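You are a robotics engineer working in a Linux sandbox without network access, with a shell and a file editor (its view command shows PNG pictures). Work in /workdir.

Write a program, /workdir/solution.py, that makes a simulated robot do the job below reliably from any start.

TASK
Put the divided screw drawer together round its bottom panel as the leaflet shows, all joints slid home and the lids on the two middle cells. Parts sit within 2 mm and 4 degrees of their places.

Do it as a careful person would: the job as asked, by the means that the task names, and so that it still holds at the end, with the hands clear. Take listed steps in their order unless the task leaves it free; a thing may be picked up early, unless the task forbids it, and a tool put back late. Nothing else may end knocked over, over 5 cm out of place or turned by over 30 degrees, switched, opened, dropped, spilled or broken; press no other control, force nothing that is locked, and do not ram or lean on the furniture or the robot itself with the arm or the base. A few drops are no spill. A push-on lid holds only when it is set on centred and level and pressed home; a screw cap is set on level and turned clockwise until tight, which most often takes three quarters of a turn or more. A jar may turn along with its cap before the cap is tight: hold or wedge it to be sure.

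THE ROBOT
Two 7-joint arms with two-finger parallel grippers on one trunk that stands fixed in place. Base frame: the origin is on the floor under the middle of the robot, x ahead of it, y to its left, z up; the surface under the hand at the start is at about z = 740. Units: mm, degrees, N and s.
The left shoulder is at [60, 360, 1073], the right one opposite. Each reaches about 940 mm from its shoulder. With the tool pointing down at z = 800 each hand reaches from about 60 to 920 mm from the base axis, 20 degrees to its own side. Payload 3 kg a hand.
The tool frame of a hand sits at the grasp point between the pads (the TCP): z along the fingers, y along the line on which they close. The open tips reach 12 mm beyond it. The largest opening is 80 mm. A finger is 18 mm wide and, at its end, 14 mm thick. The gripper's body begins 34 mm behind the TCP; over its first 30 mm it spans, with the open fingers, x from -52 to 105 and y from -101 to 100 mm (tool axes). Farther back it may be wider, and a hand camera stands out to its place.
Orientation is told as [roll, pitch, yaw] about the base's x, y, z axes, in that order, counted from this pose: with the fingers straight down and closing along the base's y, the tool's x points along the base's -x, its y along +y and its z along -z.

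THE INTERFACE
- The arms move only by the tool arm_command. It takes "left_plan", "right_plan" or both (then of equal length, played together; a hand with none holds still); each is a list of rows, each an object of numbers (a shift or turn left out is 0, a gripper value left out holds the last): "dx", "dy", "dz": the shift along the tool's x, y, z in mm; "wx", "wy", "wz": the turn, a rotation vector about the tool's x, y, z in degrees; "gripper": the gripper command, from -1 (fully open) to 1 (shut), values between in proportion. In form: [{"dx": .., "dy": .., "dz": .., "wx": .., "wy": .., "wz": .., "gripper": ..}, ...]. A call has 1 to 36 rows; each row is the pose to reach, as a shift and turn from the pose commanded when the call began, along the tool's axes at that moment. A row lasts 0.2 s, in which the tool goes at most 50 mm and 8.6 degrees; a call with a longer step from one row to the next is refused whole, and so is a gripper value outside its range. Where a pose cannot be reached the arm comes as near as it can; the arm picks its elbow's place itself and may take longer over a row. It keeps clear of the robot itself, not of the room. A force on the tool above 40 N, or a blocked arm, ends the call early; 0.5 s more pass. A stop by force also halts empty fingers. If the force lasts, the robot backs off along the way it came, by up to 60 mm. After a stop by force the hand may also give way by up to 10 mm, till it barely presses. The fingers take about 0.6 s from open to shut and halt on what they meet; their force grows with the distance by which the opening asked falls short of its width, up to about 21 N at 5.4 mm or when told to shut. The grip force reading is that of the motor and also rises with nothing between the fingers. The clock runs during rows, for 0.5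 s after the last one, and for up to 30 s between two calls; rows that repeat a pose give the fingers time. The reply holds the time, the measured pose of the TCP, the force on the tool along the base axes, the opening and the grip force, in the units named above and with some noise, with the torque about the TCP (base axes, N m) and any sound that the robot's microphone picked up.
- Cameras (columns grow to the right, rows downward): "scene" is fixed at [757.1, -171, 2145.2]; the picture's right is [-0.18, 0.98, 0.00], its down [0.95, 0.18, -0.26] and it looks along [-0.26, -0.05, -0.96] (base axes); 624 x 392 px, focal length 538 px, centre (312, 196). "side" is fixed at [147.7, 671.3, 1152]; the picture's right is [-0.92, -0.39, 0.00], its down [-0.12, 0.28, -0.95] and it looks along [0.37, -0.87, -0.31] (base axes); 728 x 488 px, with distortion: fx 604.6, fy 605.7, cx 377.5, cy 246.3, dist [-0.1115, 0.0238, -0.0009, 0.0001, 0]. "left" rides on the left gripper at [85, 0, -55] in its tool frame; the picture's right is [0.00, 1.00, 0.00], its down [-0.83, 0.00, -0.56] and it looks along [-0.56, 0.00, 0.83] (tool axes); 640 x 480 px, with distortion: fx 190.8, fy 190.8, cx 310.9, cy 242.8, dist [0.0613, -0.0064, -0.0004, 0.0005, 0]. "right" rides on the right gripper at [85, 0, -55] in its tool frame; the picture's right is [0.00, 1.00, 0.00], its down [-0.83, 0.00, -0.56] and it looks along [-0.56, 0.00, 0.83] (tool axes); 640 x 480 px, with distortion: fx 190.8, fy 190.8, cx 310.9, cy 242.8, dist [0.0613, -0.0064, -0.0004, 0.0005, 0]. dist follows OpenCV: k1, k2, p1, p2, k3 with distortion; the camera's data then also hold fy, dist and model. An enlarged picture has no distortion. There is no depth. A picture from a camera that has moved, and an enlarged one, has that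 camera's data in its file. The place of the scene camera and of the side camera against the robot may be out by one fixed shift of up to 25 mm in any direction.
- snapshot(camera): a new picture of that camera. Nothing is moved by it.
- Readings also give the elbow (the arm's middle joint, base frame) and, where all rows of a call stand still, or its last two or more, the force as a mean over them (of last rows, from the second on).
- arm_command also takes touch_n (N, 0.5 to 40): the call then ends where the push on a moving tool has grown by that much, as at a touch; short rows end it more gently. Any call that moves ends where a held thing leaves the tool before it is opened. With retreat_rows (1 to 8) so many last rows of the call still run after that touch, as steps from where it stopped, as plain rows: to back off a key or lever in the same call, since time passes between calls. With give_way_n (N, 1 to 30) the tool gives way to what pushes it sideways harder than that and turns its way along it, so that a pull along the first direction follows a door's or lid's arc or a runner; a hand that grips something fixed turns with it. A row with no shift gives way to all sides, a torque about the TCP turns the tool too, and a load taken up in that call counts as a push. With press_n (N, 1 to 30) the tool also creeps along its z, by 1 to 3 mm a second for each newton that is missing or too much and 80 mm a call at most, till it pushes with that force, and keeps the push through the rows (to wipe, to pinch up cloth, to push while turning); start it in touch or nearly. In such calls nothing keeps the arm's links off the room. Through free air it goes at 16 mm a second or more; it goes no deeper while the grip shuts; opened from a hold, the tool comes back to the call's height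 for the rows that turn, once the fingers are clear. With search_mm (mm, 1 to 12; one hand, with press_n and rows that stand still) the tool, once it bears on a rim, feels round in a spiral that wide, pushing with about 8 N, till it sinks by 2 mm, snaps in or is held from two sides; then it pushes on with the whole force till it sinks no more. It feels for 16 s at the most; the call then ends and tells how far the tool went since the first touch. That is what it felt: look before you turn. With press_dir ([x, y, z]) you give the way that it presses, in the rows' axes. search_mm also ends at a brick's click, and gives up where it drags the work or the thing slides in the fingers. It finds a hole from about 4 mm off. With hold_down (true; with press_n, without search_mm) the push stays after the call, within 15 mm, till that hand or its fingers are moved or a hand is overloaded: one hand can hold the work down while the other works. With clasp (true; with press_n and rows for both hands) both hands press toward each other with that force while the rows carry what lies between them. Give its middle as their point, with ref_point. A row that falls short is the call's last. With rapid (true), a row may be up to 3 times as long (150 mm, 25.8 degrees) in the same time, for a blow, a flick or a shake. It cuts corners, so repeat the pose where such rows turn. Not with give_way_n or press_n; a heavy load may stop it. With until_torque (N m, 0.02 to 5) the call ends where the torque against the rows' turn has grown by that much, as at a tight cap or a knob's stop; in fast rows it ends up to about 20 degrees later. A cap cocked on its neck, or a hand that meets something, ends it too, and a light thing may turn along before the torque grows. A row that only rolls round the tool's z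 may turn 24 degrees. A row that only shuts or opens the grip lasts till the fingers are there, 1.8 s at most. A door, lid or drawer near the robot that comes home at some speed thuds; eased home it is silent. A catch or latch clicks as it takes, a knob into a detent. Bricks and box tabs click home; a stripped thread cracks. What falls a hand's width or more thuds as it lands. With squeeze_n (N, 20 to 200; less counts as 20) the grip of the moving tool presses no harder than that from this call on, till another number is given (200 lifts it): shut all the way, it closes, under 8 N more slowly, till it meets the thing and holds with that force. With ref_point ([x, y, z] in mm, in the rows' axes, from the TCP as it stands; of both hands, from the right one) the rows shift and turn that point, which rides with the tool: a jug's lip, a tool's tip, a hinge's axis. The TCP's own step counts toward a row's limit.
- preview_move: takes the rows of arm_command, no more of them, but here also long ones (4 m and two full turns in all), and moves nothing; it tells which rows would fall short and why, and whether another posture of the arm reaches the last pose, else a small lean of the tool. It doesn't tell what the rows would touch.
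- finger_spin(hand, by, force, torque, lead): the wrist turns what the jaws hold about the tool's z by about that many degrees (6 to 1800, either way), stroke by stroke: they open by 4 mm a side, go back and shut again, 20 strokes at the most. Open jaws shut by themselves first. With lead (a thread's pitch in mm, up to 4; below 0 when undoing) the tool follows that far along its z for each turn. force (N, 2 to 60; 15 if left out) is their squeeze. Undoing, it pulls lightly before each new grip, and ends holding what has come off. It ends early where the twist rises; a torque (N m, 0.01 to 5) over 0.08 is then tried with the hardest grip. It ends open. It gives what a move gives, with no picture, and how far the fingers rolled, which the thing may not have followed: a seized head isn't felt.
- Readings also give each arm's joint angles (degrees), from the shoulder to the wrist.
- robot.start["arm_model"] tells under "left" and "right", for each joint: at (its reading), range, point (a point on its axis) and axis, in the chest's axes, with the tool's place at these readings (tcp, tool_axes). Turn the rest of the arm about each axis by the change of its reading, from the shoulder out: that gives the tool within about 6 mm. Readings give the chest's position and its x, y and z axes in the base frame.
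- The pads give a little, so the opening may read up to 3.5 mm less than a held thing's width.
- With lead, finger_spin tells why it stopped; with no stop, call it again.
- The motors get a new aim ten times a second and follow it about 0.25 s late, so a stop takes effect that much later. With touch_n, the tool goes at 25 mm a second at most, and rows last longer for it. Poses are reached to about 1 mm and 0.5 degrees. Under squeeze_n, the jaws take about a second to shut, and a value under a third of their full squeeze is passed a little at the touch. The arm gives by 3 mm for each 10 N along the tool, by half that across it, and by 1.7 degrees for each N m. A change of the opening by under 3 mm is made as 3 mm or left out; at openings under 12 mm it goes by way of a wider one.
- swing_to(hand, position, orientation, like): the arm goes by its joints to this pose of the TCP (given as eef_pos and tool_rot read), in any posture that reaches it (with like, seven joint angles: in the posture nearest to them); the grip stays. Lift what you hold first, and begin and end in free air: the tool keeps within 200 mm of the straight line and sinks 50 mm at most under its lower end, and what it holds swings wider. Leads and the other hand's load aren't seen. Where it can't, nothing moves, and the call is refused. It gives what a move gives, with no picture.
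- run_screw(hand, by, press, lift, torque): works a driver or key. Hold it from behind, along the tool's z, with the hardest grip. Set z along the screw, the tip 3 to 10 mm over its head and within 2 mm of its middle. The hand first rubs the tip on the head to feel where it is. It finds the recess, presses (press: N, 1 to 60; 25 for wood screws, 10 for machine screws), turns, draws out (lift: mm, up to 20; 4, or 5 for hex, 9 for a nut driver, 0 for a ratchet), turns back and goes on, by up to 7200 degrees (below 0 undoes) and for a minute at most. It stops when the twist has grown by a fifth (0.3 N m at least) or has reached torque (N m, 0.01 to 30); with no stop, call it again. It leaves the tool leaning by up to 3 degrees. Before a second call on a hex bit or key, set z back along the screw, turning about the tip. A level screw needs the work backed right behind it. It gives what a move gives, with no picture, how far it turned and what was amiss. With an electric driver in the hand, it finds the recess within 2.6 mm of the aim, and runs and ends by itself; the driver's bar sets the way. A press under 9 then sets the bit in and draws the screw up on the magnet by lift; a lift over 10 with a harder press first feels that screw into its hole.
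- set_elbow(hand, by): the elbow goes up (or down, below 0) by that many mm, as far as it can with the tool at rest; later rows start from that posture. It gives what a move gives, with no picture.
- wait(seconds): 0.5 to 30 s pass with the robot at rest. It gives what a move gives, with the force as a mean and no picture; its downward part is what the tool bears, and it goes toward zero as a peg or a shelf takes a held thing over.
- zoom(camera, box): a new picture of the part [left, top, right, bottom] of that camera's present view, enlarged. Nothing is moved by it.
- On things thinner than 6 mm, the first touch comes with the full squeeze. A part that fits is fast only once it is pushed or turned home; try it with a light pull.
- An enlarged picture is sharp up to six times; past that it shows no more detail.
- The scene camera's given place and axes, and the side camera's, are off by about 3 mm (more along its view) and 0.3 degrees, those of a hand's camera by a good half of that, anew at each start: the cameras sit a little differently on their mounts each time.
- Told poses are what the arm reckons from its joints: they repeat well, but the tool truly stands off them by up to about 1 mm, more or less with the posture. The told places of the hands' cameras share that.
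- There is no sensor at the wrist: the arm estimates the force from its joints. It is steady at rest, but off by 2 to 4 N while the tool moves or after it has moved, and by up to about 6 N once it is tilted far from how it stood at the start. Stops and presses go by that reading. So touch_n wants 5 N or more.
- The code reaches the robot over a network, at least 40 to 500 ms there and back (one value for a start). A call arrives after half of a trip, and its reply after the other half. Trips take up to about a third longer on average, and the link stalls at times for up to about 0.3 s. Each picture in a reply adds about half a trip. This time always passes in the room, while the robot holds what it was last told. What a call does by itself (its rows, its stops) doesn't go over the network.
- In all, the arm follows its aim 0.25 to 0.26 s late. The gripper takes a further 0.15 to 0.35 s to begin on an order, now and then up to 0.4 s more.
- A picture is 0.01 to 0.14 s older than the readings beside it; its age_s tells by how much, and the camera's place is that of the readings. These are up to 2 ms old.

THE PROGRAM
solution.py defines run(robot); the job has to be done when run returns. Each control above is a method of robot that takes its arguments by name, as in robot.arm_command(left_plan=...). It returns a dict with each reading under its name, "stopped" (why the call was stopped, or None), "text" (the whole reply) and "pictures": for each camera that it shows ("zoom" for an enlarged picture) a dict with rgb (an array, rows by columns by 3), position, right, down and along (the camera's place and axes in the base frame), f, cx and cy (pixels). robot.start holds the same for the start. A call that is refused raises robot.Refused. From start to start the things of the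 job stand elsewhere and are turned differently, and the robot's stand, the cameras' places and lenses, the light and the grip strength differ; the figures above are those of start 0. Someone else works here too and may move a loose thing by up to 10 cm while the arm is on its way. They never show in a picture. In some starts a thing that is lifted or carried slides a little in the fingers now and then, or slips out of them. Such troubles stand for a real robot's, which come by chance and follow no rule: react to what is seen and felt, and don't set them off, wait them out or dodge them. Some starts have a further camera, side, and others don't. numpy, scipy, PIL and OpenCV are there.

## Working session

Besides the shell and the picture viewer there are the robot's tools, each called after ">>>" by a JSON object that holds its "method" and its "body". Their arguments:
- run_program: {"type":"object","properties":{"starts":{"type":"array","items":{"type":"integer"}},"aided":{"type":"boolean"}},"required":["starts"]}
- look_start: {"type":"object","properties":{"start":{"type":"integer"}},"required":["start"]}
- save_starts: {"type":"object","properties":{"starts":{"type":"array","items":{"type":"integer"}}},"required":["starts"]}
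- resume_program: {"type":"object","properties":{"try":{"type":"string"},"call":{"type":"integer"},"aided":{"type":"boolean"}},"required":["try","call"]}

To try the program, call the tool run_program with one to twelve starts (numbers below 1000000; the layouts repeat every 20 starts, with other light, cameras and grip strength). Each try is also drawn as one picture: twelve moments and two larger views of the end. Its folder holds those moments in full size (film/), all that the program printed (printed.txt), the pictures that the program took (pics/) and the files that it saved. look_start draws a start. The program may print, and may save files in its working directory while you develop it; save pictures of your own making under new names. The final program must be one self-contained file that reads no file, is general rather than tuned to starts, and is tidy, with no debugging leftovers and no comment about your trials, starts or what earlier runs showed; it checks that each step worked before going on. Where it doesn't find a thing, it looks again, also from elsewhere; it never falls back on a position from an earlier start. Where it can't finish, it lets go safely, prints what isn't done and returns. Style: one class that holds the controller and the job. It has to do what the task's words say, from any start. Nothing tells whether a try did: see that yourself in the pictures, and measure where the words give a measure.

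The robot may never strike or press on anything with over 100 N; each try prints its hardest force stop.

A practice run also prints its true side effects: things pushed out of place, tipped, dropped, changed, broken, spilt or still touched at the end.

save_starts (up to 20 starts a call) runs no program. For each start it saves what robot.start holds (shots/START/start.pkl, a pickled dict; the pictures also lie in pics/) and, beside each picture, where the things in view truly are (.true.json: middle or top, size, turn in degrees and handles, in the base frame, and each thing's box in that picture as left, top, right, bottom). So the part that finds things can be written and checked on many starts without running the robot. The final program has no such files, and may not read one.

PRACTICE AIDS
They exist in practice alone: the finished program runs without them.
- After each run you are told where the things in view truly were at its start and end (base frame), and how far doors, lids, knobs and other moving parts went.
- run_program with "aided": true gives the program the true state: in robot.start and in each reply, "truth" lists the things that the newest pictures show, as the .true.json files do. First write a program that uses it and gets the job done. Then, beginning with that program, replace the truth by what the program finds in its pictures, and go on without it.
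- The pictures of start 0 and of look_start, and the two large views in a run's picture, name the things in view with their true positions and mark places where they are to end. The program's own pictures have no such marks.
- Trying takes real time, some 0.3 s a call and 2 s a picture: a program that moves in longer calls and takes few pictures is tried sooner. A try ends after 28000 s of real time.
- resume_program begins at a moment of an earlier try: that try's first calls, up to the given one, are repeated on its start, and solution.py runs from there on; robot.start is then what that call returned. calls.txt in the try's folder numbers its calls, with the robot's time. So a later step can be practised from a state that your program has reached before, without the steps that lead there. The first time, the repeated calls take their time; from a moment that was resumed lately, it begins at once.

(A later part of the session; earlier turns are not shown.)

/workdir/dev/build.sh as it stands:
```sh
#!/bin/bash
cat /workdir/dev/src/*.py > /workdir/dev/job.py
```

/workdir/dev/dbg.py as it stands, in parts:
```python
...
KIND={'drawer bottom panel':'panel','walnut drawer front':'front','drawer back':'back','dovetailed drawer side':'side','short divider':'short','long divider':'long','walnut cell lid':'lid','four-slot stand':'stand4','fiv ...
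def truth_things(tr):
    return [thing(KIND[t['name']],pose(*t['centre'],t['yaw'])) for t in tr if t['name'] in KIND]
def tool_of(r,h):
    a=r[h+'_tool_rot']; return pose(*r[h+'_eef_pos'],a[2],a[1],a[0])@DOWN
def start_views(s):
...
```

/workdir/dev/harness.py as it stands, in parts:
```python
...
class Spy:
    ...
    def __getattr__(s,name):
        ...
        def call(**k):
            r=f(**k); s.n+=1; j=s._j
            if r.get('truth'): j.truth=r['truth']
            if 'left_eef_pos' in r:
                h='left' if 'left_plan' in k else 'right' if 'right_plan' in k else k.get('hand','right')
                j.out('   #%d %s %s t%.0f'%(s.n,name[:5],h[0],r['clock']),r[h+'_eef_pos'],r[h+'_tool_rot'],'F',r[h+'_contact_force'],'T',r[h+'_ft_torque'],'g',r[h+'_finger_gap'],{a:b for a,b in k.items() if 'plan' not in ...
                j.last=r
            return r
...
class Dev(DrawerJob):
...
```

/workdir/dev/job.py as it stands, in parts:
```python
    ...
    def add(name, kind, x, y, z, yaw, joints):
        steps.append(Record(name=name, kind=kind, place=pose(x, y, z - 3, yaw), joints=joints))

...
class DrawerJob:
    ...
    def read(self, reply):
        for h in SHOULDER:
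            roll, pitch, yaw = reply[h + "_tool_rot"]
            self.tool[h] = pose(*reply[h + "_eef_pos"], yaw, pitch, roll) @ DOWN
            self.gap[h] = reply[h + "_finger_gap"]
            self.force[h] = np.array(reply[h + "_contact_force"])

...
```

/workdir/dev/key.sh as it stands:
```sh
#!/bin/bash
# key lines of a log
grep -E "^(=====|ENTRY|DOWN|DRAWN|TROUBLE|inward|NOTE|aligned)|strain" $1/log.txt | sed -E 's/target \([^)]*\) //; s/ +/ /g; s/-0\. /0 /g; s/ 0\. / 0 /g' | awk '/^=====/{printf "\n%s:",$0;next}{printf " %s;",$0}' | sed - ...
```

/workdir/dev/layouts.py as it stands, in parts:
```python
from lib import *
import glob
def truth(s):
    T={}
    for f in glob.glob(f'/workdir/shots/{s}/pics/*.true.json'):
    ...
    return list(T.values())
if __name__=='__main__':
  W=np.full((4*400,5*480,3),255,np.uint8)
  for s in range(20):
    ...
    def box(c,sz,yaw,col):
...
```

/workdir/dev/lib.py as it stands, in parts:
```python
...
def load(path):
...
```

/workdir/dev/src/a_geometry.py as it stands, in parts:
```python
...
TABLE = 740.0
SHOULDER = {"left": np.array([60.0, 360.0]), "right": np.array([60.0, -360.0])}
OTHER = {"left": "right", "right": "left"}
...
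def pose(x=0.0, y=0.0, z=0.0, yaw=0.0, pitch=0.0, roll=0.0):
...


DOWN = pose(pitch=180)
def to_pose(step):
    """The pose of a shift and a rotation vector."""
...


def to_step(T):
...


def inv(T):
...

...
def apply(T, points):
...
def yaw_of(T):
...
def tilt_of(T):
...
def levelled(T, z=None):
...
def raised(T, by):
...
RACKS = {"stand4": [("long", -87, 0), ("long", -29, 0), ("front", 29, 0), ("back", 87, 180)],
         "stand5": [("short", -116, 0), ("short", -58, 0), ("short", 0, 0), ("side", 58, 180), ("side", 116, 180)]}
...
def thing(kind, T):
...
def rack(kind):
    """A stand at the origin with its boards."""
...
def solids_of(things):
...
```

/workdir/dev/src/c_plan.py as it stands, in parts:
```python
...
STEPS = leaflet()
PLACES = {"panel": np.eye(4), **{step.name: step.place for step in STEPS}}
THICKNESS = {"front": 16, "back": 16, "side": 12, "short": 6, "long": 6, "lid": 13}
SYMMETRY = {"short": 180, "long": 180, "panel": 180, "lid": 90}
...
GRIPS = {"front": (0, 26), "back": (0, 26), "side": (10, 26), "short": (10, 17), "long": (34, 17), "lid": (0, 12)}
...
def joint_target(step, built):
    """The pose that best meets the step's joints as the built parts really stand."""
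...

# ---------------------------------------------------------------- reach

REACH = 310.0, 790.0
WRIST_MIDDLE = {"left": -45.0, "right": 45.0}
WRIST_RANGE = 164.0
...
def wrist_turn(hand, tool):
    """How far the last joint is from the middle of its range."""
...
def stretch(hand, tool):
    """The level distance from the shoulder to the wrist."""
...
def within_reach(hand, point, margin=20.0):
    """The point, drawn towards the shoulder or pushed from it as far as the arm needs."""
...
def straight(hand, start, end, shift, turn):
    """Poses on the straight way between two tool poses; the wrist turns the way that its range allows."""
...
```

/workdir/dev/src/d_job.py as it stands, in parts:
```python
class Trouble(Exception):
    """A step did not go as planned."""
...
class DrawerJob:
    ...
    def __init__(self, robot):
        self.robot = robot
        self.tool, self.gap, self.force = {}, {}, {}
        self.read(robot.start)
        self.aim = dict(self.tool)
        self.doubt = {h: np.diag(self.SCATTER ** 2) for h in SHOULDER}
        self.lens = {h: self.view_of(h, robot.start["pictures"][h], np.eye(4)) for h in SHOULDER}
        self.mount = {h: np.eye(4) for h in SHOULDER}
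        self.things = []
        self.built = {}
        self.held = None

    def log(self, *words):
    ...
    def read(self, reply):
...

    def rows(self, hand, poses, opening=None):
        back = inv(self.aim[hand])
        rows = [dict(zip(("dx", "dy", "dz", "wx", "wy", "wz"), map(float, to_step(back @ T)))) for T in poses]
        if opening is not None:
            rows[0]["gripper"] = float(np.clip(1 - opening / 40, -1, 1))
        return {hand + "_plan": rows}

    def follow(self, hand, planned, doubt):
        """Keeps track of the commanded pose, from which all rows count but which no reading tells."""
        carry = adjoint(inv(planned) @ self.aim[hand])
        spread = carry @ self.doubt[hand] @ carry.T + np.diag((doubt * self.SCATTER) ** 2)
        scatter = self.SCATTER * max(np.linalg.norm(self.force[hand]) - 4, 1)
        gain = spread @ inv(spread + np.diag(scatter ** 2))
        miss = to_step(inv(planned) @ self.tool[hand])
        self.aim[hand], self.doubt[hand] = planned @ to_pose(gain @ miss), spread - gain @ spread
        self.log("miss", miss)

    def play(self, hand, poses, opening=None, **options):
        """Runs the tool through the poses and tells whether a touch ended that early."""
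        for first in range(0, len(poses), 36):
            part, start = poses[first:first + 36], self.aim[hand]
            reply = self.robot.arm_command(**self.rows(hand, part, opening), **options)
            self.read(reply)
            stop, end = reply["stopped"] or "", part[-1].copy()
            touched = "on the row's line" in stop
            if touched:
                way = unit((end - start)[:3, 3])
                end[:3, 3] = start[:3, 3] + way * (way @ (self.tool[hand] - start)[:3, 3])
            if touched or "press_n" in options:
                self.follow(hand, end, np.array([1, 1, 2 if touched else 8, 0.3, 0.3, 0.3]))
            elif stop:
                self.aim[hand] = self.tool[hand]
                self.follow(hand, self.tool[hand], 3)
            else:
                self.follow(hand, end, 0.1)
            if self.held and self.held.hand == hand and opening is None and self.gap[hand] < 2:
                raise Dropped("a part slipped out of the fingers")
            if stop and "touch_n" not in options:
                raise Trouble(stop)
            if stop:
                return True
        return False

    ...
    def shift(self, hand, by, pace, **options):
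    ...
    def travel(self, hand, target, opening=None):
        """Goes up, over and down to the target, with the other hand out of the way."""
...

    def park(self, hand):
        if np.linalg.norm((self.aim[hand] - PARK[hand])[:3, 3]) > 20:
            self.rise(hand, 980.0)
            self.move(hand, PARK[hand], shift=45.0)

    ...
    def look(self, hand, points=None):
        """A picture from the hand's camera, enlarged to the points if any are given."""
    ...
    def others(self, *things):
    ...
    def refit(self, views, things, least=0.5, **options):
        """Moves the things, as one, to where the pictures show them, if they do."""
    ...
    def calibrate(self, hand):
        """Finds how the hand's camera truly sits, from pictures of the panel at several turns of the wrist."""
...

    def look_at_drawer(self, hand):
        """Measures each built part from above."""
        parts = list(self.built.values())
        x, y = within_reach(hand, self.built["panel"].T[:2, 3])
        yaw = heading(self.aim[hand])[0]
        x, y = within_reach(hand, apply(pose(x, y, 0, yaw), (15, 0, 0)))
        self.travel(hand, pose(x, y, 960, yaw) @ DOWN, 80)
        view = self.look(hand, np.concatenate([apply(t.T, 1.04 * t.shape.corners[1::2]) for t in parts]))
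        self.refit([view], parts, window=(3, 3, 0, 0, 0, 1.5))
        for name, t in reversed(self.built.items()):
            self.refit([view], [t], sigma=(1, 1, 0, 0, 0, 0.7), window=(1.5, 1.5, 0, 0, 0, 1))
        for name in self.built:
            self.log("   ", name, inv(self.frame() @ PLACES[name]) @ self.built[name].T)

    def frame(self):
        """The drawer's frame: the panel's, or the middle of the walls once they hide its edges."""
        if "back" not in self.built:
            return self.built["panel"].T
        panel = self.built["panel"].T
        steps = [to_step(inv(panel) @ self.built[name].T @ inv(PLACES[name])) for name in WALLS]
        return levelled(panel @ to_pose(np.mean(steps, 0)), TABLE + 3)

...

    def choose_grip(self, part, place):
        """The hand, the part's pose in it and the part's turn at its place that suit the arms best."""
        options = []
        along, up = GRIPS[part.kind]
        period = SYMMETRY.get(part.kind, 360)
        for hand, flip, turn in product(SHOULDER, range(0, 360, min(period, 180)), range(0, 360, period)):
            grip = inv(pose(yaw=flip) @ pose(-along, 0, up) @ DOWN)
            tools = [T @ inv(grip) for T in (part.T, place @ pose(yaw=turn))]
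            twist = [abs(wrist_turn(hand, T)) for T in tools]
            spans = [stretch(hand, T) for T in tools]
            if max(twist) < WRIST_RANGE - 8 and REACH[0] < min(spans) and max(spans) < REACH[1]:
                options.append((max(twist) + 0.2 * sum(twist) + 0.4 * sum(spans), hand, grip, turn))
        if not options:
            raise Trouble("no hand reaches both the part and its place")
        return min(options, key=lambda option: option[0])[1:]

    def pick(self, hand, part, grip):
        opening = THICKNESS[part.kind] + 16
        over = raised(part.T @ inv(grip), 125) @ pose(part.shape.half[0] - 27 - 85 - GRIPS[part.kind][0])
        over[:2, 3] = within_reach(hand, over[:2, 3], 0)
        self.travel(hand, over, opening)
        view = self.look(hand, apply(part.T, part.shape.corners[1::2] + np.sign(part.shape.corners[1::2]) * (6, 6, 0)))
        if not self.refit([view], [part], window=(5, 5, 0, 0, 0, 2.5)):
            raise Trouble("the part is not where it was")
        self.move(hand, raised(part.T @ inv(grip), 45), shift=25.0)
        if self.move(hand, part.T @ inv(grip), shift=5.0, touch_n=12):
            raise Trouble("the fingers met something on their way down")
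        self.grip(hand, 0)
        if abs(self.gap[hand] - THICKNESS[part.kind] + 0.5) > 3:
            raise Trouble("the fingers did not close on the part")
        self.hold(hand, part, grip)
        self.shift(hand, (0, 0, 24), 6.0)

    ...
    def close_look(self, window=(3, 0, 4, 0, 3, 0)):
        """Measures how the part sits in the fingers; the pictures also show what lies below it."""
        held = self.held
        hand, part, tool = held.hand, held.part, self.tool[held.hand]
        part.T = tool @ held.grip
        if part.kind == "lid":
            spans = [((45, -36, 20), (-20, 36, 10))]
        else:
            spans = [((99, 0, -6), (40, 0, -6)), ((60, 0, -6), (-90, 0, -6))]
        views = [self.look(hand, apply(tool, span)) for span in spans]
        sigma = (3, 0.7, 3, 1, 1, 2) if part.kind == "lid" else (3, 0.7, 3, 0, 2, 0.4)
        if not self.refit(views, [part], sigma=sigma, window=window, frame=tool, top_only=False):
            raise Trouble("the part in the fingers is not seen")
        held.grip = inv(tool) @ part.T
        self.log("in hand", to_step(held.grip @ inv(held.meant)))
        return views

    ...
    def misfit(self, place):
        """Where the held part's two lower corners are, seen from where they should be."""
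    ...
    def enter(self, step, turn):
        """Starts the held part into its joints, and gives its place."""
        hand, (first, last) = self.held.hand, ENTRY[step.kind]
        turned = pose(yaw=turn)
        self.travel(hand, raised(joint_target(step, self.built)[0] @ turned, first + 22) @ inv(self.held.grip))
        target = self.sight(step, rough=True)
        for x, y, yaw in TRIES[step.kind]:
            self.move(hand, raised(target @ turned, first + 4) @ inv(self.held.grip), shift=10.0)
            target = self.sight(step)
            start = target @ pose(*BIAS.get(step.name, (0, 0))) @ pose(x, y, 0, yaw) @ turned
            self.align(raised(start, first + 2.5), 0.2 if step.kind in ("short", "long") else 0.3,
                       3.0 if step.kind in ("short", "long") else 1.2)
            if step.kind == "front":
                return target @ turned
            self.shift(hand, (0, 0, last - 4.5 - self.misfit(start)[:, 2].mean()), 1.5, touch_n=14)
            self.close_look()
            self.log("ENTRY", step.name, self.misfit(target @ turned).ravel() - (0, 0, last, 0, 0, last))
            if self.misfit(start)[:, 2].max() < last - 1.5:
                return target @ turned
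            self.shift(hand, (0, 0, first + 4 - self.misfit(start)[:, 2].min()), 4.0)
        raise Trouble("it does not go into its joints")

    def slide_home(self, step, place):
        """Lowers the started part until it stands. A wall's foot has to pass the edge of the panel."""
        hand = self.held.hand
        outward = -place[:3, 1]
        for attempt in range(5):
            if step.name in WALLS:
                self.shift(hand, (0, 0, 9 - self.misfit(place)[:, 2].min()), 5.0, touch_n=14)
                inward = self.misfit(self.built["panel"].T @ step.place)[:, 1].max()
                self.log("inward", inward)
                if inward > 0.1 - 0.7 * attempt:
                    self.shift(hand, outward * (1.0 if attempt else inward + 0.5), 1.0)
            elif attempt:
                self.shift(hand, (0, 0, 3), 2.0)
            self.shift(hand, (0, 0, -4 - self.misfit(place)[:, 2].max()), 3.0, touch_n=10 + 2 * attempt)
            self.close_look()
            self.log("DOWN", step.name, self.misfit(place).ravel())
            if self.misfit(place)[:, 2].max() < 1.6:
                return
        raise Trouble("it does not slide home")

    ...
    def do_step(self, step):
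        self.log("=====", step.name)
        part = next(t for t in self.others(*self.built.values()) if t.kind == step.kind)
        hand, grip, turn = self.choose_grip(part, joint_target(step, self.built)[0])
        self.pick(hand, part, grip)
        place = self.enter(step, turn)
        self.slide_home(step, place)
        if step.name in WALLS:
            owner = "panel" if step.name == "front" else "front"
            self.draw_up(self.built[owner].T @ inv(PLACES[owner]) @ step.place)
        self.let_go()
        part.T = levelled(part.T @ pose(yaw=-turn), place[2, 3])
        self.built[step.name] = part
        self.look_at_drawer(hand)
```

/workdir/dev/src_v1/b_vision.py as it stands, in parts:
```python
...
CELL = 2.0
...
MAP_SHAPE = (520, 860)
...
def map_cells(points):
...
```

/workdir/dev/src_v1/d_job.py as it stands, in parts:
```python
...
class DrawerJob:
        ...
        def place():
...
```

```bash
cd /workdir/dev; python - <<'E'
p='src/a_geometry.py'; s=open(p).read()
s+='''

def hand_points(gap):
    """Points on the underside of a hand, in the tool's frame."""
    points = [(x, y, -34) for x in np.linspace(-52, 105, 18) for y in np.linspace(-101, 101, 22)]
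    for x, side, (y, z) in product((-9, 0, 9), (-1, 1), ((0, 12), (7, 12), (14, 12), (22, 0), (30, -8), (39, -15))):
        points.append((x, side * (gap / 2 + y), z))
    return np.array(points)
'''
open(p,'w').write(s)

p='src/b_vision.py'; s=open(p).read()
s+='''

def footprint(corners):
    cover = np.zeros(MAP_SHAPE, np.uint8)
    return cv2.fillConvexPoly(cover, cv2.convexHull(np.column_stack(map_cells(corners)[::-1]).astype(np.int32)), 1) > 0


def widened(layer, margin):
    size = 2 * round(margin / CELL) + 1
    return cv2.dilate(layer, cv2.getStructuringElement(cv2.MORPH_ELLIPSE, (size, size)))


def height_map(ground, things, margin=4.0):
    """The height of the ground with the things on it, each made wider by the margin."""
    heights = ground.copy()
    for T, solid in solids_of(things):
        corners = apply(T, list(product(*solid.T)))
        heights = np.maximum(heights, footprint(corners) * np.float32(corners[:, 2].max()))
    return widened(heights, margin)


def above(heights, points, clearance=0.5):
    return (points[..., 2] > heights[map_cells(points)] + clearance).all(-1)
'''
open(p,'w').write(s)

p='src/c_plan.py'; s=open(p).read()
s=s.replace('REACH = 310.0, 790.0','REACH = 310.0, 785.0')
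s+='''

def grips_for(kind):
    """The ways to hold a part, each with its cost: the part's pose in the tool's frame."""
    along, up = GRIPS[kind]
    if kind == "lid":
        return [(2 * lean + flip % 90, inv(pose(0, 0, up + lean / 10, flip, lean) @ DOWN))
                for flip in range(0, 360, 45) for lean in (0, 15, 28)]
    return [(3 * abs(aside), inv(pose(yaw=flip) @ pose(-along - aside, 0, up) @ DOWN))
            for flip in (0, 180) for aside in ((0, 45) if kind == "long" else (0, 25))]


def carries(kind, start, end, heights):
    """The hands and grips that can take a part from start to end, the most comfortable first."""
    options = []
    fingers = hand_points(THICKNESS[kind] + 16)
    for cost, grip in grips_for(kind):
        taking = start @ inv(grip)
        if not above(heights, apply(taking, fingers)):
            continue
        for hand, turn in product(SHOULDER, range(0, 360, SYMMETRY.get(kind, 360))):
            tools = taking, end @ pose(yaw=turn) @ inv(grip)
            spans = np.array([stretch(hand, T) for T in tools])
            strain = np.maximum(REACH[0] - spans, 0).sum() + 3 * np.maximum(spans - REACH[1], 0).sum()
            if strain < 55:
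                twist = [abs(wrist_turn(hand, T)) for T in tools]
                if max(twist) < WRIST_RANGE - 6:
                    comfort = cost + 4 * strain + max(twist) + 0.2 * sum(twist) + 0.4 * spans.sum()
                    options.append(Record(cost=comfort, hand=hand, grip=grip, turn=turn, tools=tools))
    return sorted(options, key=lambda option: option.cost)
'''
open(p,'w').write(s)

p='src/d_job.py'; s=open(p).read()
s=s.replace('''        self.things = []
''','''        self.ground = np.full(MAP_SHAPE, TABLE, np.float32)
        self.things = []
''')
s=s.replace('''            elif stop:
                self.aim[hand] = self.tool[hand]
''','''            elif stop or (np.linalg.norm((end - self.tool[hand])[:3, 3]) > 9 and self.load(hand) < 10):
                stop = stop or "the arm does not reach that far"
                self.aim[hand] = self.tool[hand]
''').replace("max(np.linalg.norm(self.force[hand]) - 4, 1)","max(self.load(hand) - 4, 1)")
s=s.replace('''    def rows(self''','''    def load(self, hand):
        return np.linalg.norm(self.force[hand])

    def rows(self''')
s=s.replace('''    def park(self''','''    def reaches(self, hand, tools):
        """Whether the arm can visit these poses one after the other."""
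        self.park(OTHER[hand])
        poses = [self.aim[hand]]
        for T in tools:
            over = raised(T, max(self.CRUISE - T[2, 3], 0))
            poses += straight(hand, poses[-1], over, 150.0, 30.0) + [T, over]
        return not self.robot.preview_move(**self.rows(hand, poses[1:37])).get(hand + " hand would fall short")

    def park(self''')
a=s.index('    def look_at_drawer'); b=s.index('    def frame(self)')
s=s[:a]+'''    def look_at_drawer(self, hand):
        """Measures each built part in two pictures from above, and gives its ends' errors against its place."""
        parts, views = list(self.built.values()), []
        middle = pose(*self.frame()[:2, 3], 960, yaw_of(self.frame()))
        middle = min((middle @ pose(yaw=k) for k in range(0, 360, 90)), key=lambda T: abs(wrist_turn(hand, T @ DOWN)))
        for x, y in ((5, -55), (85, 55)):
            tool = middle @ pose(x, y) @ DOWN
            tool[:2, 3] = within_reach(hand, tool[:2, 3])
            self.travel(hand, tool, 80)
            views.append(self.look(hand, np.concatenate([apply(t.T, 1.04 * t.shape.corners[1::2]) for t in parts])))
        self.refit(views, parts, window=(3, 3, 0, 0, 0, 1.5))
        for name, t in reversed(self.built.items()):
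            free = 0 if name == "panel" else 1
            self.refit(views, [t], sigma=(1, 1, free, 0, free / 2, 0.7), window=(1.5, 1.5, 0, 0, 0, 1))
        errors = {name: end_errors(t, self.frame() @ PLACES[name]) for name, t in self.built.items()}
        for name, t in self.built.items():
            self.log("   ", name, errors[name].ravel())
            t.T = levelled(t.T, TABLE + 3 + PLACES[name][2, 3])
        return errors

'''+s[b:]
a=s.index('    def choose_grip'); b=s.index('        view = self.look(hand, apply(part.T, part.shape.corners[1::2] + ')
s=s[:a]+'''    def choose_carry(self, part, place):
        options = carries(part.kind, part.T, place, height_map(self.ground, self.others(part)))
        return next((option for option in options[:10] if self.reaches(option.hand, option.tools)), None)

    def pick(self, hand, part, grip):
        opening = THICKNESS[part.kind] + 16
        over = raised(part.T @ inv(grip), 125)
        if part.kind != "lid":
            over = over @ pose(part.shape.half[0] - 112 + grip[0, 3])
            over[:2, 3] = within_reach(hand, over[:2, 3], 0)
        self.travel(hand, over, opening)
'''+s[b:]
s=s.replace('''        held = self.held
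        x, _, z = held.part.shape.half
        corners = np.array([(-x, 0, -z), (x, 0, -z)])
        return apply(inv(place) @ self.tool[held.hand] @ held.grip, corners) - corners
''','''        return end_errors(thing(self.held.part.kind, self.tool[self.held.hand] @ self.held.grip), place)

    def height(self, place):
        """How far above its place the held part is where the fingers have it."""
        return self.tool[self.held.hand][2, 3] - apply(place @ inv(self.held.grip), (0, 0, 0))[2]
''')
s=s.replace('''            self.shift(hand, (0, 0, -4 - self.misfit(place)[:, 2].max()), 3.0, touch_n=10 + 2 * attempt)
            self.close_look()
            self.log("DOWN", step.name, self.misfit(place).ravel())
            if self.misfit(place)[:, 2].max() < 1.6:
                return
''','''            self.shift(hand, (0, 0, -5 - self.height(place)), 2.5, touch_n=10 + 2 * attempt)
            if step.kind not in ("short", "long") or self.height(place) > 1.8:
                self.close_look()
            self.log("DOWN", step.name, self.misfit(place).ravel(), self.height(place))
            if self.height(place) < 1.8:
                return
''')
s=s.replace('''        hand, grip, turn = self.choose_grip(part, joint_target(step, self.built)[0])
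''','''        carry = self.choose_carry(part, joint_target(step, self.built)[0])
        if not carry:
            raise Trouble("no hand reaches both the part and its place")
        hand, grip, turn = carry.hand, carry.grip, carry.turn
''')
s=s.replace('''3.0 if step.kind in ("short", "long") else 1.2)''','''3.0 if step.kind in ("short", "long") else 1.0 if step.kind == "lid" else 1.2)''')
open(p,'w').write(s)
p='src/c_plan.py'; s=open(p).read()
s=s.replace('''# ---------------------------------------------------------------- reach''','''def end_errors(part, place):
    """Where the two ends of the part's underside are, seen from where they should be."""
    x, _, z = part.shape.half
    ends = np.array([(-x, 0, -z), (x, 0, -z)])
    return apply(inv(place) @ part.T, ends) - ends


# ---------------------------------------------------------------- reach''')
open(p,'w').write(s)
E
./build.sh; cat > ../solution.py <<'E'
import sys; sys.path.insert(0,'/workdir/dev')
from harness import *
def run(robot):
    j=Dev(robot)
    j.park('left'); j.park('right'); j.robot.snapshot(camera='scene')
    j.things=truth_things(j.truth); P=j.built['panel']=[t for t in j.things if t.kind=='panel'][0]
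    for h in ('left','right'):
        j.calibrate(h); j.log(j.built['panel'].T)
    try:
        for step in STEPS: j.do_step(step)
    except Trouble as e:
        print(step.name,e); j.log('TROUBLE',e); return
    j.park('left'); j.park('right')
E
cat > fin.sh <<'E'
#!/bin/bash
# last measurement of the drawer
tac $1/log.txt | grep -m1 -B12 -E "^     ?panel" | tac | grep -E "^    " | sed -E 's/ +/ /g; s/short divider /s/; s/long divider /l/; s/ side//; s/\[ /[/; s/ \]/]/' | tr -d '\n'; echo
E
chmod +x fin.sh
```

```text
(no output)
```

>>> {"method": "run_program", "body": {"starts": [5,7,18,19], "aided": true}}

```text
start 5: the program ran to its end; ended at 45 s after 25 calls; force stops 0; side effects: none; picture: runs/017_start5/film.png
truly, at the start (base frame, mm): drawer bottom panel middle [539.0, -165.0, 743.0], turned -157.0 degrees; walnut drawer front middle [635.0, -526.0, 784.0], turned -93.0 degrees; drawer back middle [693.0, -529.0, 784.0], turned 87.0 degrees; dovetailed drawer side middle [541.0, 121.0, 784.0], turned 98.0 degrees; long divider middle [519.0, -519.0, 771.0], turned -93.0 degrees; walnut cell lid middle [359.0, -99.0, 752.0], turned 13.0 degrees; dovetailed drawer side middle [598.0, 129.0, 784.0], turned 98.0 degrees; long divider middle [577.0, -522.0, 771.0], turned -93.0 degrees; walnut cell lid middle [356.0, -355.0, 752.0], turned 93.0 degrees; short divider middle [369.0, 96.0, 771.0], turned -82.0 degrees; short divider middle [426.0, 104.0, 771.0], turned -82.0 degrees; short divider middle [483.0, 113.0, 771.0], turned -82.0 degrees; five-slot stand middle [483.0, 113.0, 752.0], turned -82.0 degrees; screw drawer leaflet middle [836.0, -121.0, 873.0], turned -87.0 degrees; four-slot stand middle [606.0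, -524.0, 752.0], turned -93.0 degrees
truly, at the end (base frame, mm): drawer bottom panel middle [539.0, -165.0, 743.0], turned -157.0 degrees; walnut drawer front middle [635.0, -526.0, 784.0], turned -93.0 degrees; drawer back middle [693.0, -529.0, 784.0], turned 87.0 degrees; dovetailed drawer side middle [541.0, 121.0, 784.0], turned 98.0 degrees; long divider middle [519.0, -519.0, 771.0], turned -93.0 degrees; walnut cell lid middle [359.0, -99.0, 752.0], turned 13.0 degrees; dovetailed drawer side middle [598.0, 129.0, 784.0], turned 98.0 degrees; long divider middle [577.0, -522.0, 771.0], turned -93.0 degrees; walnut cell lid middle [356.0, -355.0, 752.0], turned 93.0 degrees; short divider middle [369.0, 96.0, 771.0], turned -82.0 degrees; short divider middle [426.0, 104.0, 771.0], turned -82.0 degrees; short divider middle [483.0, 113.0, 771.0], turned -82.0 degrees; hold-down arm middle [392.0, 649.0, 768.0], turned -90.0 degrees; screw drawer leaflet middle [836.0, -121.0, 873.0], turned -87.0 degrees; hold-down arm middle [464.0, 649.0, 768.0], turned -90.0 degrees; five-slot stand middle [483.0, 113.0, 752.0], turned -82.0 degrees
front no hand reaches both the part and its place

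start 7: the program ran to its end; ended at 46 s after 25 calls; force stops 0; side effects: none; picture: runs/017_start7/film.png
truly, at the start (base frame, mm): drawer bottom panel middle [527.0, -54.0, 743.0], turned 97.0 degrees; walnut drawer front middle [579.0, -390.0, 784.0], turned -110.0 degrees; drawer back middle [634.0, -410.0, 784.0], turned 70.0 degrees; dovetailed drawer side middle [585.0, 229.0, 784.0], turned 110.0 degrees; long divider middle [470.0, -351.0, 771.0], turned -110.0 degrees; walnut cell lid middle [356.0, -90.0, 752.0], turned -120.0 degrees; dovetailed drawer side middle [640.0, 249.0, 784.0], turned 110.0 degrees; long divider middle [525.0, -370.0, 771.0], turned -110.0 degrees; walnut cell lid middle [340.0, -206.0, 752.0], turned 11.0 degrees; short divider middle [422.0, 169.0, 771.0], turned -70.0 degrees; short divider middle [476.0, 189.0, 771.0], turned -70.0 degrees; short divider middle [531.0, 209.0, 771.0], turned -70.0 degrees; screw drawer leaflet middle [865.0, -175.0, 873.0], turned -91.0 degrees; five-slot stand middle [531.0, 209.0, 752.0], turned -70.0 degrees; four-slot stand middle [552.0, -380.0, 752.0], turned -110.0 degrees
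truly, at the end (base frame, mm): drawer bottom panel middle [527.0, -54.0, 743.0], turned 97.0 degrees; walnut drawer front middle [579.0, -390.0, 784.0], turned -110.0 degrees; drawer back middle [634.0, -410.0, 784.0], turned 70.0 degrees; dovetailed drawer side middle [585.0, 229.0, 784.0], turned 110.0 degrees; long divider middle [470.0, -351.0, 771.0], turned -110.0 degrees; walnut cell lid middle [356.0, -90.0, 752.0], turned -120.0 degrees; dovetailed drawer side middle [640.0, 249.0, 784.0], turned 110.0 degrees; long divider middle [525.0, -370.0, 771.0], turned -110.0 degrees; walnut cell lid middle [340.0, -206.0, 752.0], turned 11.0 degrees; short divider middle [422.0, 169.0, 771.0], turned -70.0 degrees; short divider middle [476.0, 189.0, 771.0], turned -70.0 degrees; short divider middle [531.0, 209.0, 771.0], turned -70.0 degrees; five-slot stand middle [531.0, 209.0, 752.0], turned -70.0 degrees; hold-down arm middle [392.0, 749.0, 768.0], turned -90.0 degrees; hold-down arm middle [464.0, 749.0, 768.0], turned -90.0 degrees; screw drawer leaflet middle [865.0, -175.0, 873.0], turned -91.0 degrees
front no hand reaches both the part and its place

start 18: the program ran to its end; ended at 47 s after 25 calls; force stops 0; side effects: none; picture: runs/017_start18/film.png
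truly, at the start (base frame, mm): drawer bottom panel middle [540.0, -143.0, 743.0], turned -114.0 degrees; walnut drawer front middle [587.0, -529.0, 784.0], turned -96.0 degrees; drawer back middle [645.0, -536.0, 784.0], turned 84.0 degrees; dovetailed drawer side middle [555.0, 121.0, 784.0], turned 94.0 degrees; long divider middle [472.0, -516.0, 771.0], turned -96.0 degrees; walnut cell lid middle [342.0, -104.0, 752.0], turned -86.0 degrees; dovetailed drawer side middle [613.0, 125.0, 784.0], turned 94.0 degrees; long divider middle [530.0, -523.0, 771.0], turned -96.0 degrees; walnut cell lid middle [323.0, -421.0, 752.0], turned 103.0 degrees; short divider middle [381.0, 109.0, 771.0], turned -86.0 degrees; short divider middle [439.0, 113.0, 771.0], turned -86.0 degrees; short divider middle [497.0, 117.0, 771.0], turned -86.0 degrees; five-slot stand middle [497.0, 117.0, 752.0], turned -86.0 degrees; screw drawer leaflet middle [802.0, -149.0, 873.0], turned -89.0 degrees; four-slot stand middle [559.0, -526.0, 752.0], turned -96.0 degrees; backer insert middle [558.0, 655.0, 760.0], turned -86.0 degrees
truly, at the end (base frame, mm): drawer bottom panel middle [540.0, -143.0, 743.0], turned -114.0 degrees; walnut drawer front middle [587.0, -529.0, 784.0], turned -96.0 degrees; drawer back middle [645.0, -536.0, 784.0], turned 84.0 degrees; dovetailed drawer side middle [555.0, 121.0, 784.0], turned 94.0 degrees; long divider middle [472.0, -516.0, 771.0], turned -96.0 degrees; walnut cell lid middle [342.0, -104.0, 752.0], turned -86.0 degrees; dovetailed drawer side middle [613.0, 125.0, 784.0], turned 94.0 degrees; long divider middle [530.0, -523.0, 771.0], turned -96.0 degrees; walnut cell lid middle [323.0, -421.0, 752.0], turned 103.0 degrees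; short divider middle [381.0, 109.0, 771.0], turned -86.0 degrees; short divider middle [439.0, 113.0, 771.0], turned -86.0 degrees; short divider middle [497.0, 117.0, 771.0], turned -86.0 degrees; screw drawer leaflet middle [802.0, -149.0, 873.0], turned -89.0 degrees; hold-down arm middle [414.0, 649.0, 768.0], turned -90.0 degrees; five-slot stand middle [497.0, 117.0, 752.0], turned -86.0 degrees; clamp board middle [450.0, 655.0, 747.0], turned -90.0 degrees
front no hand reaches both the part and its place

start 19: the program ran to its end; ended at 50 s after 25 calls; force stops 0; side effects: none; picture: runs/017_start19/film.png
truly, at the start (base frame, mm): drawer bottom panel middle [591.0, -64.0, 743.0], turned 98.0 degrees; walnut drawer front middle [658.0, -386.0, 784.0], turned -101.0 degrees; drawer back middle [715.0, -397.0, 784.0], turned 79.0 degrees; dovetailed drawer side middle [642.0, 165.0, 784.0], turned 84.0 degrees; long divider middle [544.0, -364.0, 771.0], turned -101.0 degrees; walnut cell lid middle [423.0, -165.0, 752.0], turned -126.0 degrees; dovetailed drawer side middle [699.0, 159.0, 784.0], turned 84.0 degrees; long divider middle [601.0, -375.0, 771.0], turned -101.0 degrees; walnut cell lid middle [410.0, -260.0, 752.0], turned -155.0 degrees; short divider middle [469.0, 185.0, 771.0], turned -96.0 degrees; short divider middle [526.0, 178.0, 771.0], turned -96.0 degrees; short divider middle [584.0, 172.0, 771.0], turned -96.0 degrees; five-slot stand middle [584.0, 172.0, 752.0], turned -96.0 degrees; four-slot stand middle [630.0, -381.0, 752.0], turned -101.0 degrees; screw drawer leaflet middle [903.0, -219.0, 873.0], turned -89.0 degrees; hold-down arm middle [514.0, 698.0, 768.0], turned -90.0 degrees
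truly, at the end (base frame, mm): drawer bottom panel middle [591.0, -64.0, 743.0], turned 98.0 degrees; walnut drawer front middle [658.0, -386.0, 784.0], turned -101.0 degrees; drawer back middle [715.0, -397.0, 784.0], turned 79.0 degrees; dovetailed drawer side middle [642.0, 165.0, 784.0], turned 84.0 degrees; long divider middle [544.0, -364.0, 771.0], turned -101.0 degrees; walnut cell lid middle [423.0, -165.0, 752.0], turned -126.0 degrees; dovetailed drawer side middle [699.0, 159.0, 784.0], turned 84.0 degrees; long divider middle [601.0, -375.0, 771.0], turned -101.0 degrees; walnut cell lid middle [410.0, -260.0, 752.0], turned -155.0 degrees; short divider middle [469.0, 185.0, 771.0], turned -96.0 degrees; short divider middle [526.0, 178.0, 771.0], turned -96.0 degrees; short divider middle [584.0, 172.0, 771.0], turned -96.0 degrees; five-slot stand middle [584.0, 172.0, 752.0], turned -96.0 degrees; hold-down arm middle [442.0, 698.0, 768.0], turned -90.0 degrees; hold-down arm middle [514.0, 698.0, 768.0], turned -90.0 degrees; screw drawer leaflet middle [903.0, -219.0, 873.0], turned -89.0 degrees
front no hand reaches both the part and its place
```

```bash
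cd /workdir; for s in 5 7 18 19; do dev/key.sh runs/017_start$s | sed -E 's/aligned \[[^]]*\];//g; s/strain [0-9.]+;//g' | tail -n +9; dev/fin.sh runs/017_start$s; done
```

```text
(no output)
```

```bash
cd /workdir/dev; tail -4 ../runs/017_start5/calls.txt; grep -h "fall short" ../runs/00*/printed.txt | head -3 | cut -c1-300; python - <<'E'
from dbg import *
from layouts import truth
T=truth_things(truth(5)); P=[t for t in T if t.kind=='panel'][0]; F=[t for t in T if t.kind=='front'][0]
g=np.full(MAP_SHAPE,TABLE,np.float32)
H=height_map(g,[t for t in T if t is not F])
print([(o.hand,o.cost) for o in carries('front',F.T,P.T@PLACES['front'],H)])
for c,grip in grips_for('front'):
    p=apply(F.T@inv(grip),hand_points(32)); bad=p[:,2]<=H[map_cells(p)]+.5; print(hand_points(32)[bad],H[map_cells(p)][bad])
E
```

```text
22 41.3 s arm_command
23 41.4 s zoom
24 44.4 s arm_command
25 44.6 s zoom
left 760 0.3020913600921631 left hand would fall short: row 3, 4, 5, 6, 7, 8, 9, 10, 11, 12, 13, 14, 15, 16, 17, 18 (row 3: the arm would meet the other arm; short by 5.0 mm and 0.0 degrees; no clear posture reaches the last pose from here) ['stopped', 'text', 'left hand would fall short', 'truth', 
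left 810 0.29559969902038574 left hand would fall short: row 1, 2, 3, 4, 5, 6, 7, 8, 9, 10, 11, 12, 13, 14, 15, 16, 17, 18 (row 1: the arm would meet the other arm; short by 9.0 mm and 0.0 degrees; no clear posture reaches the last pose from here) ['stopped', 'text', 'left hand would fall short', 't
left 900 0.2678513526916504 left hand would fall short: row 1, 2, 3, 4, 5, 6, 7, 8, 9, 10, 11, 12, 13, 14, 15, 16, 17, 18 (row 1: the arm would meet the other arm; short by 9.0 mm and 0.0 degrees; no clear posture reaches the last pose from here) ['stopped', 'text', 'left hand would fall short', 'tr
[]
[[-9. 46. -8.]
 [ 9. 46. -8.]] [820. 820.]
[[-9. 46. -8.]
 [ 0. 46. -8.]
 [ 9. 46. -8.]] [820. 820. 820.]
[[ -9. -46.  -8.]
 [  9. -46.  -8.]] [820. 820.]
[[ -9. -46.  -8.]
 [  0. -46.  -8.]
 [  9. -46.  -8.]] [820. 820. 820.]
```

```bash
cd /workdir/dev; sed -i 's/(22, 0), (30, -8), (39, -15)/(21, 0), (26, -8), (36, -15)/' src/a_geometry.py; ./build.sh; cat > mock.py <<'E'
"""kinematic stand-in for flow tests (no physics)"""
from dbg import *
from layouts import truth
NAME={v:k for k,v in KIND.items()}
COL={'panel':(215,195,150),'front':(95,60,45),'long':(120,70,50),'lid':(90,55,40),'stand4':(130,90,55),'stand5':(130,90,55)}
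class Refused(Exception): pass
class Mock:
    Refused=Refused
    def __init__(s,layout,drops=None):
        tr=truth(layout); s.W=truth_things(tr); s.rng=np.random.default_rng(layout); s.drops=drops or {}; s.picks=0
        for k in RACKS:
            st=[t for t in s.W if t.kind==k]
            if not st:
                b=[t for t in s.W if t.kind=='front'][0]; st=[thing(k,levelled(b.T@pose(0,-29),752))]; s.W+=st
            G=[thing(t.kind,levelled(st[0].T,0)@t.T) for t in rack(k)]
            s.W=[t for t in s.W if t.kind not in [g.kind for g in G]]+G
        for t in s.W:
            if t.kind=='lid': t.T[2,3]=752.5
        s.extra=[(pose(*t['centre'][:2],740,t['yaw']+90)@pose(-96,0,0,0,27),np.array([(0,-210,0),(3,210,297.)])) for t in tr if 'leaflet' in t['name']]
        st=pickle.load(open(f'/workdir/shots/{layout}/start.pkl','rb')); s.lens=st['pictures']
        s.cmd={h:tool_of(st,h) for h in SHOULDER}; s.tool=dict(s.cmd); s.gap={h:80. for h in SHOULDER}; s.held={}; s.t=0; s.warned=set()
        s.start=s.reply(); s.start['pictures']={h:s.picture(h) for h in SHOULDER}
    def warn(s,*a):
        if a[:3] not in s.warned: s.warned.add(a[:3]); print('MOCK',int(s.t),*a)
    def reply(s,stop=None):
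        r=dict(stopped=stop,text='clock',clock=s.t,truth=[dict(name=NAME[t.kind],centre=t.T[:3,3].round(),yaw=round(yaw_of(t.T))) for t in s.W])
        for h,T in s.tool.items():
            r.update({h+'_eef_pos':list(T[:3,3].round(1)),h+'_tool_rot':list(Rotation.from_matrix((T@DOWN)[:3,:3]).as_euler('xyz',degrees=True).round(1)),h+'_finger_gap':s.gap[h],h+'_contact_force':[0,0,0],h+'_ft_torque':[0,0,0],h+'_joint angles':[0]*7})
        return r
    def ok(s,h,T): return 262<stretch(h,T)<803 and abs(wrist_turn(h,T))<164
    def preview_move(s,**k):
        h='left' if 'left_plan' in k else 'right'; assert len(k[h+'_plan'])<=36
        return {h+' hand would fall short':None if all(s.ok(h,s.cmd[h]@to_pose([r.get(a,0) for a in ('dx','dy','dz','wx','wy','wz')])) for r in k[h+'_plan']) else 'row'}
    def floor(s,t):
        low=apply(t.T,t.shape.corners)[:,2].min(); P=[u for u in s.W if u.kind=='panel'][0]; z=740
        if (np.abs(apply(inv(P.T),t.T[:3,3])[:2])<(100,70)).all(): z=785 if t.kind=='lid' and low>780 else 746
        elif any(u.kind in RACKS and (np.abs(apply(inv(u.T),t.T[:3,3]))<u.shape.half+(0,0,60)).all() for u in s.W): z=748
        return low-z
    def arm_command(s,touch_n=None,**k):
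        stop=None
        for h in SHOULDER:
            rows=k.get(h+'_plan')
            if not rows: continue
            assert 1<=len(rows)<=36; C=s.cmd[h]; poses=[C@to_pose([r.get(a,0) for a in ('dx','dy','dz','wx','wy','wz')]) for r in rows]
            for a,b in zip([C]+poses,poses):
                d=to_step(inv(a)@b)
                if np.linalg.norm(d[:3])>50 or np.linalg.norm(d[3:])>8.6: raise Refused('row too long %s'%d)
            for r,T in zip(rows,poses):
                s.t+=.2
                if 'gripper' in r: s.fingers(h,40*(1-r['gripper']))
                if not s.ok(h,T): s.warn('reach',h,int(s.t/5),int(stretch(h,T)),int(wrist_turn(h,T)))
                old=s.cmd[h]; s.cmd[h]=T
                if h in s.held:
                    t,g=s.held[h]; t.T=T@g; f=s.floor(t)
                    if f<-1 and len(s.held)==1 and tilt_of(t.T)<10:
                        t.T=raised(t.T,-f); s.cmd[h]=raised(T,-f)
                        if touch_n: stop="touch; commanded pose now lies on the row's line"; break
                        if f<-3: s.warn('pressed',h,t.kind,f)
                    if s.picks in s.drops and T[2,3]>900:
                        t.T=s.drops.pop(s.picks)(s,t); del s.held[h]; s.gap[h]=0; stop='the held thing left the tool'; break
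                pts=apply(T,hand_points(s.gap[h]))
                for t in s.W:
                    if any(t is u for u,_ in s.held.values()): continue
                    q=apply(inv(t.T),pts)
                    if any(((q>lo+.5)&(q<hi-.5)).all(1).any() for lo,hi in t.shape.solids):
                        if t.kind=='panel' and abs(T[2,3]-old[2,3])<.5: t.T=levelled(T@inv(old)@t.T,743)
                        elif touch_n: stop="touch; commanded pose now lies on the row's line"
                        else: s.warn('hit',h,t.kind,T[:3,3])
                if pts[:,2].min()<740: s.warn('table',h,int(s.t/5))
                if any(((q>b[0])&(q<b[1]+(80,0,0))).all(1).any() for E,b in s.extra for q in [apply(inv(E),pts)]): s.warn('leaflet',h,int(s.t/5))
                if stop: break
            s.tool[h]=s.cmd[h]@to_pose(s.rng.normal(size=6)*[.1,.1,.1,.03,.03,.03])
        s.t+=.8
        return s.reply(stop)
    def fingers(s,h,g):
        if h in s.held:
            if g>s.gap[h]+2: s.held.pop(h); s.gap[h]=g
            return
        for t in s.W if g<s.gap[h] else ():
            q=apply(inv(t.T)@s.cmd[h],[(0,y,z) for y in (-3,0,3) for z in (0,6,10)]); lo,hi=t.shape.solids[-1 if t.kind=='lid' else 0]
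            if ((q>lo)&(q<hi)).all(1).any():
                s.gap[h]=13 if t.kind=='lid' else (hi-lo)@np.abs((inv(t.T)@s.cmd[h])[:3,1]).round(1); s.held[h]=(t,inv(s.cmd[h])@t.T); s.picks+=1; return
        s.gap[h]=g
    def picture(s,h,box=None):
        L=s.lens[h]; d=np.array([-.56,0,.83]); d/=np.linalg.norm(d); C=np.eye(4); C[:3]=np.c_[(0,1,0),np.cross(d,(0,1,0)),d,(85,0,-55)]; C=s.tool[h]@C
        f,cx,cy=L['f'],L['cx'],L['cy']
        if box: k=640/(box[2]-box[0]); f,cx,cy=f*k,(cx-box[0])*k,(cy-box[1])*k
        u,v=np.meshgrid(np.arange(640,dtype='f4')+.5,np.arange(480,dtype='f4')+.5); ray=(np.dstack([(u-cx)/f,(v-cy)/f,1+0*u])@C[:3,:3].T).astype('f4'); eye=C[:3,3]
        depth=np.where(ray[...,2]<-1e-3,(740-eye[2])/np.minimum(ray[...,2],-1e-3),1e5); p=eye+ray*depth[...,None]
        im=np.where(((p[...,0]>250)&(p[...,0]<1000)&(p[...,1]>-850)&(p[...,1]<450))[...,None],(55,100,70),(70,68,66)).astype('f4')
        for (T,(lo,hi)),col in [((t.T,b),COL.get(t.kind,(200,170,120))) for t in s.W for b in t.shape.solids]+[(e,(235,235,230)) for e in s.extra]:
            q=apply(inv(C)@T,list(product(*zip(lo,hi)))); sl=np.s_[:,:]
            if q[:,2].min()>1: w=np.clip(q[:,:2]/q[:,2:]*f+(cx,cy),0,1e4).astype(int); sl=np.s_[w[:,1].min():w[:,1].max()+1,w[:,0].min():w[:,0].max()+1]
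            elif q[:,2].max()<1: continue
            r=ray[sl]@T[:3,:3].astype('f4')+1e-9; o=apply(inv(T),eye); a,b=(lo-o).astype('f4')/r,(hi-o).astype('f4')/r; n=np.minimum(a,b); e=n.max(2); hit=(e<np.maximum(a,b).min(2))&(e>0)&(e<depth[sl])
            depth[sl][hit]=e[hit]; im[sl][hit]=np.outer((.6+.08*np.arange(3)+.3*np.abs(T[2,:3]))[n.argmax(2)[hit]],col)*(1+.002*(T[2,3]-760))
        return dict(rgb=np.clip(im,0,255).astype('u1'),position=eye,right=C[:3,0],down=C[:3,1],along=C[:3,2],f=f,cx=cx,cy=cy)
    def snapshot(s,camera): return dict(pictures={camera:s.picture(camera)} if camera in SHOULDER else {},truth=s.reply()['truth'])
    def zoom(s,camera,box):
        assert 0<=box[0]<box[2]<=640.01 and 0<=box[1]<box[3]<=480.01,box
        return dict(pictures={'zoom':s.picture(camera,box)})
    def report(s):
        P=[t for t in s.W if t.kind=='panel'][0].T; F=[t for t in s.W if t.kind=='front'][0].T
        if apply(inv(P),F[:3,3])[1]>0: P=P@pose(yaw=180)
        print('MOCK end t=%d'%s.t,[round(min(np.linalg.norm((P@st.place-t.T)[:3,3]) for t in s.W if t.kind==st.kind),1) for st in STEPS])
if __name__=='__main__':
    import os,runpy,time; os.makedirs('/tmp/mock%s'%sys.argv[1],exist_ok=True); os.chdir('/tmp/mock%s'%sys.argv[1])
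    for a in sys.argv[1:]:
        t0=time.time(); m=Mock(int(a)); print('layout',a); runpy.run_path('/workdir/solution.py')['run'](m); m.report(); print('%.0f s'%(time.time()-t0))
E
OMP_NUM_THREADS=1 timeout 500 python mock.py 5 2>&1 | tail -20
```

```text
layout 5
short divider 1 it does not slide home
MOCK end t=247 [np.float64(7.8), np.float64(0.4), np.float64(2.2), np.float64(8.3), np.float64(5.5), np.float64(48.1), np.float64(101.1), np.float64(379.0), np.float64(331.4), np.float64(216.6), np.float64(179.1)]
33 s
```

```bash
cd /workdir/dev; sed -i 's/\[round(min(np.linalg.norm((P@st.place-t.T)\[:3,3\]) for t in s.W if t.kind==st.kind),1) for st in STEPS\]/np.array([min(np.linalg.norm((P@st.place-t.T)[:3,3]) for t in s.W if t.kind==st.kind) for st in STEPS]).round(1)/' mock.py; ./key.sh /tmp/mock5 | cut -c1-330; grep -E "in hand|mount" /tmp/mock5/log.txt | cut -c1-110 | head -7
```

```text
front:   aligned [-0.1 0.13 -0.2 -0.1 0.18 -0.21]; inward -0.42; DOWN [-1.03 -0.85 0 -1.03 -0.56 0.21] 0.11; DRAWN [-0.34 -0.27 0 -0.35 0.02 0.21];
left side:   aligned [-0.01 0.11 0.01 -0.01 0.03 -0.1 ]; ENTRY [-0.29 -0.23 -4.31 -0.29 -0.09 -4.33]; inward 0.92; DOWN [-0.45 -1.48 0.45 -0.45 -1.41 0.18] 0.30; DRAWN [-0.25 0.01 0.09 -0.25 0.07 0.1 ];
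right side:   aligned [-0.13 0 0.14 -0.13 -0.09 0.13]; ENTRY [ 0.38 0.1 -4.82 0.38 0.05 -4.56]; inward -0.93; DOWN [0.46 0.1 0.2 0.46 0.02 0.6 ] 0.37; DRAWN [ 0.45 -0.17 0.07 0.45 -0.26 0.76];
back: strain 1.04; strain 1.02; aligned [ 0.02 0.1 0.04 0.02 0.06 -0.14]; ENTRY [ 0.31 -0.36 -4.44 0.31 -0.25 -4.26]; inward -0.68; DOWN [-0.26 -0.35 0.2 -0.26 -0.25 0.23] 0.21; DRAWN [ 0.12 -0.33 0.2 0.12 0.22 0.23];
short divider 1: strain 1.27; strain 1.24; aligned [-0.04 0.11 0.16 -0.04 0.09 -0.08]; ENTRY [ 0.1 -0.09 -4.78 0.1 -0.02 -4.27]; DOWN [-0.45 -0.07 3.22 -0.46 -0.02 1.23] 2.33; DOWN [-0.64 -0.08 3.22 -0.65 -0.01 1.47] 2.44; DOWN [-1.06 -0.08 3.3 -1.08 0 1.24] 2.38; DOWN [-1.01 -0.08 3.32 -1.02 0 1.52] 2.52; DOWN [-1.18 -0.08 3.45
mount left sup 0.93 n2638 step [ 0.   -0.   -0.    0.   -0.   -0.    0.01  0.    0.01  0.   -0.   -0.  ] sd [0
mount right sup 0.93 n2639 step [-0.   -0.    0.   -0.   -0.    0.   -0.   -0.01  0.01 -0.    0.    0.  ] sd [
in hand [-4.79  0.01 -0.08 -0.    0.06 -0.  ]
in hand [-6.9  -0.02 -0.2  -0.   -0.    0.03]
in hand [-7.84  0.14 -0.11 -0.    0.05 -0.02]
in hand [ 0.36  0.   -0.13 -0.    0.2   0.  ]
in hand [ 0.28  0.01  0.05 -0.    0.16  0.02]
```

```bash
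cd /workdir/dev; python - <<'E'
s=open('mock.py').read()
s=s.replace("class Refused","""def ribs(x,cuts,y,z):
    e=[-x]+[c+k*w/2 for c,w in sorted(cuts) for k in (-1,1)]+[x]
    return [np.array([(a,y[0],z[0]),(b,y[1],z[1])],float) for a,b in zip(e[::2],e[1::2])]
so=[(-109,9),(109,9)]; da=[(x,6.8) for x in (-53,0,53)]; two=[(-26.5,6.8),(26.5,6.8)]; Z=(-35.9,35.9); Y=(-2.88,2.88)
DRAW={'front':ribs(127,[],(-7.9,.7),Z)+ribs(127,so,(.7,4.6),Z)+ribs(127,so+da,(4.6,7.9),Z),'side':ribs(76,[],(-5.9,2.6),Z)+ribs(76,two,(2.6,5.9),Z)+ribs(83,[],(-4,4),(-27,33)),
 'short':ribs(79.3,[],Y,(-23,0))+ribs(79.3,two,Y,(0,22.9)),'long':ribs(105.8,[],Y,(0,22.9))+ribs(105.8,da,Y,(-23,0))}
DRAW['back']=DRAW['front']
class Refused""",1).replace("for t in s.W for b in t.shape.solids]+[(e,","for t in s.W for b in DRAW.get(t.kind,t.shape.solids)]+[(e,")
open('mock.py','w').write(s)
E
OMP_NUM_THREADS=1 timeout 500 python mock.py 5 2>&1 | tail -20
```

```text
layout 5
MOCK end t=467 [0.3 0.4 0.3 0.7 0.7 0.9 1.1 1.5 1.7 0.9 0.9]
96 s
```

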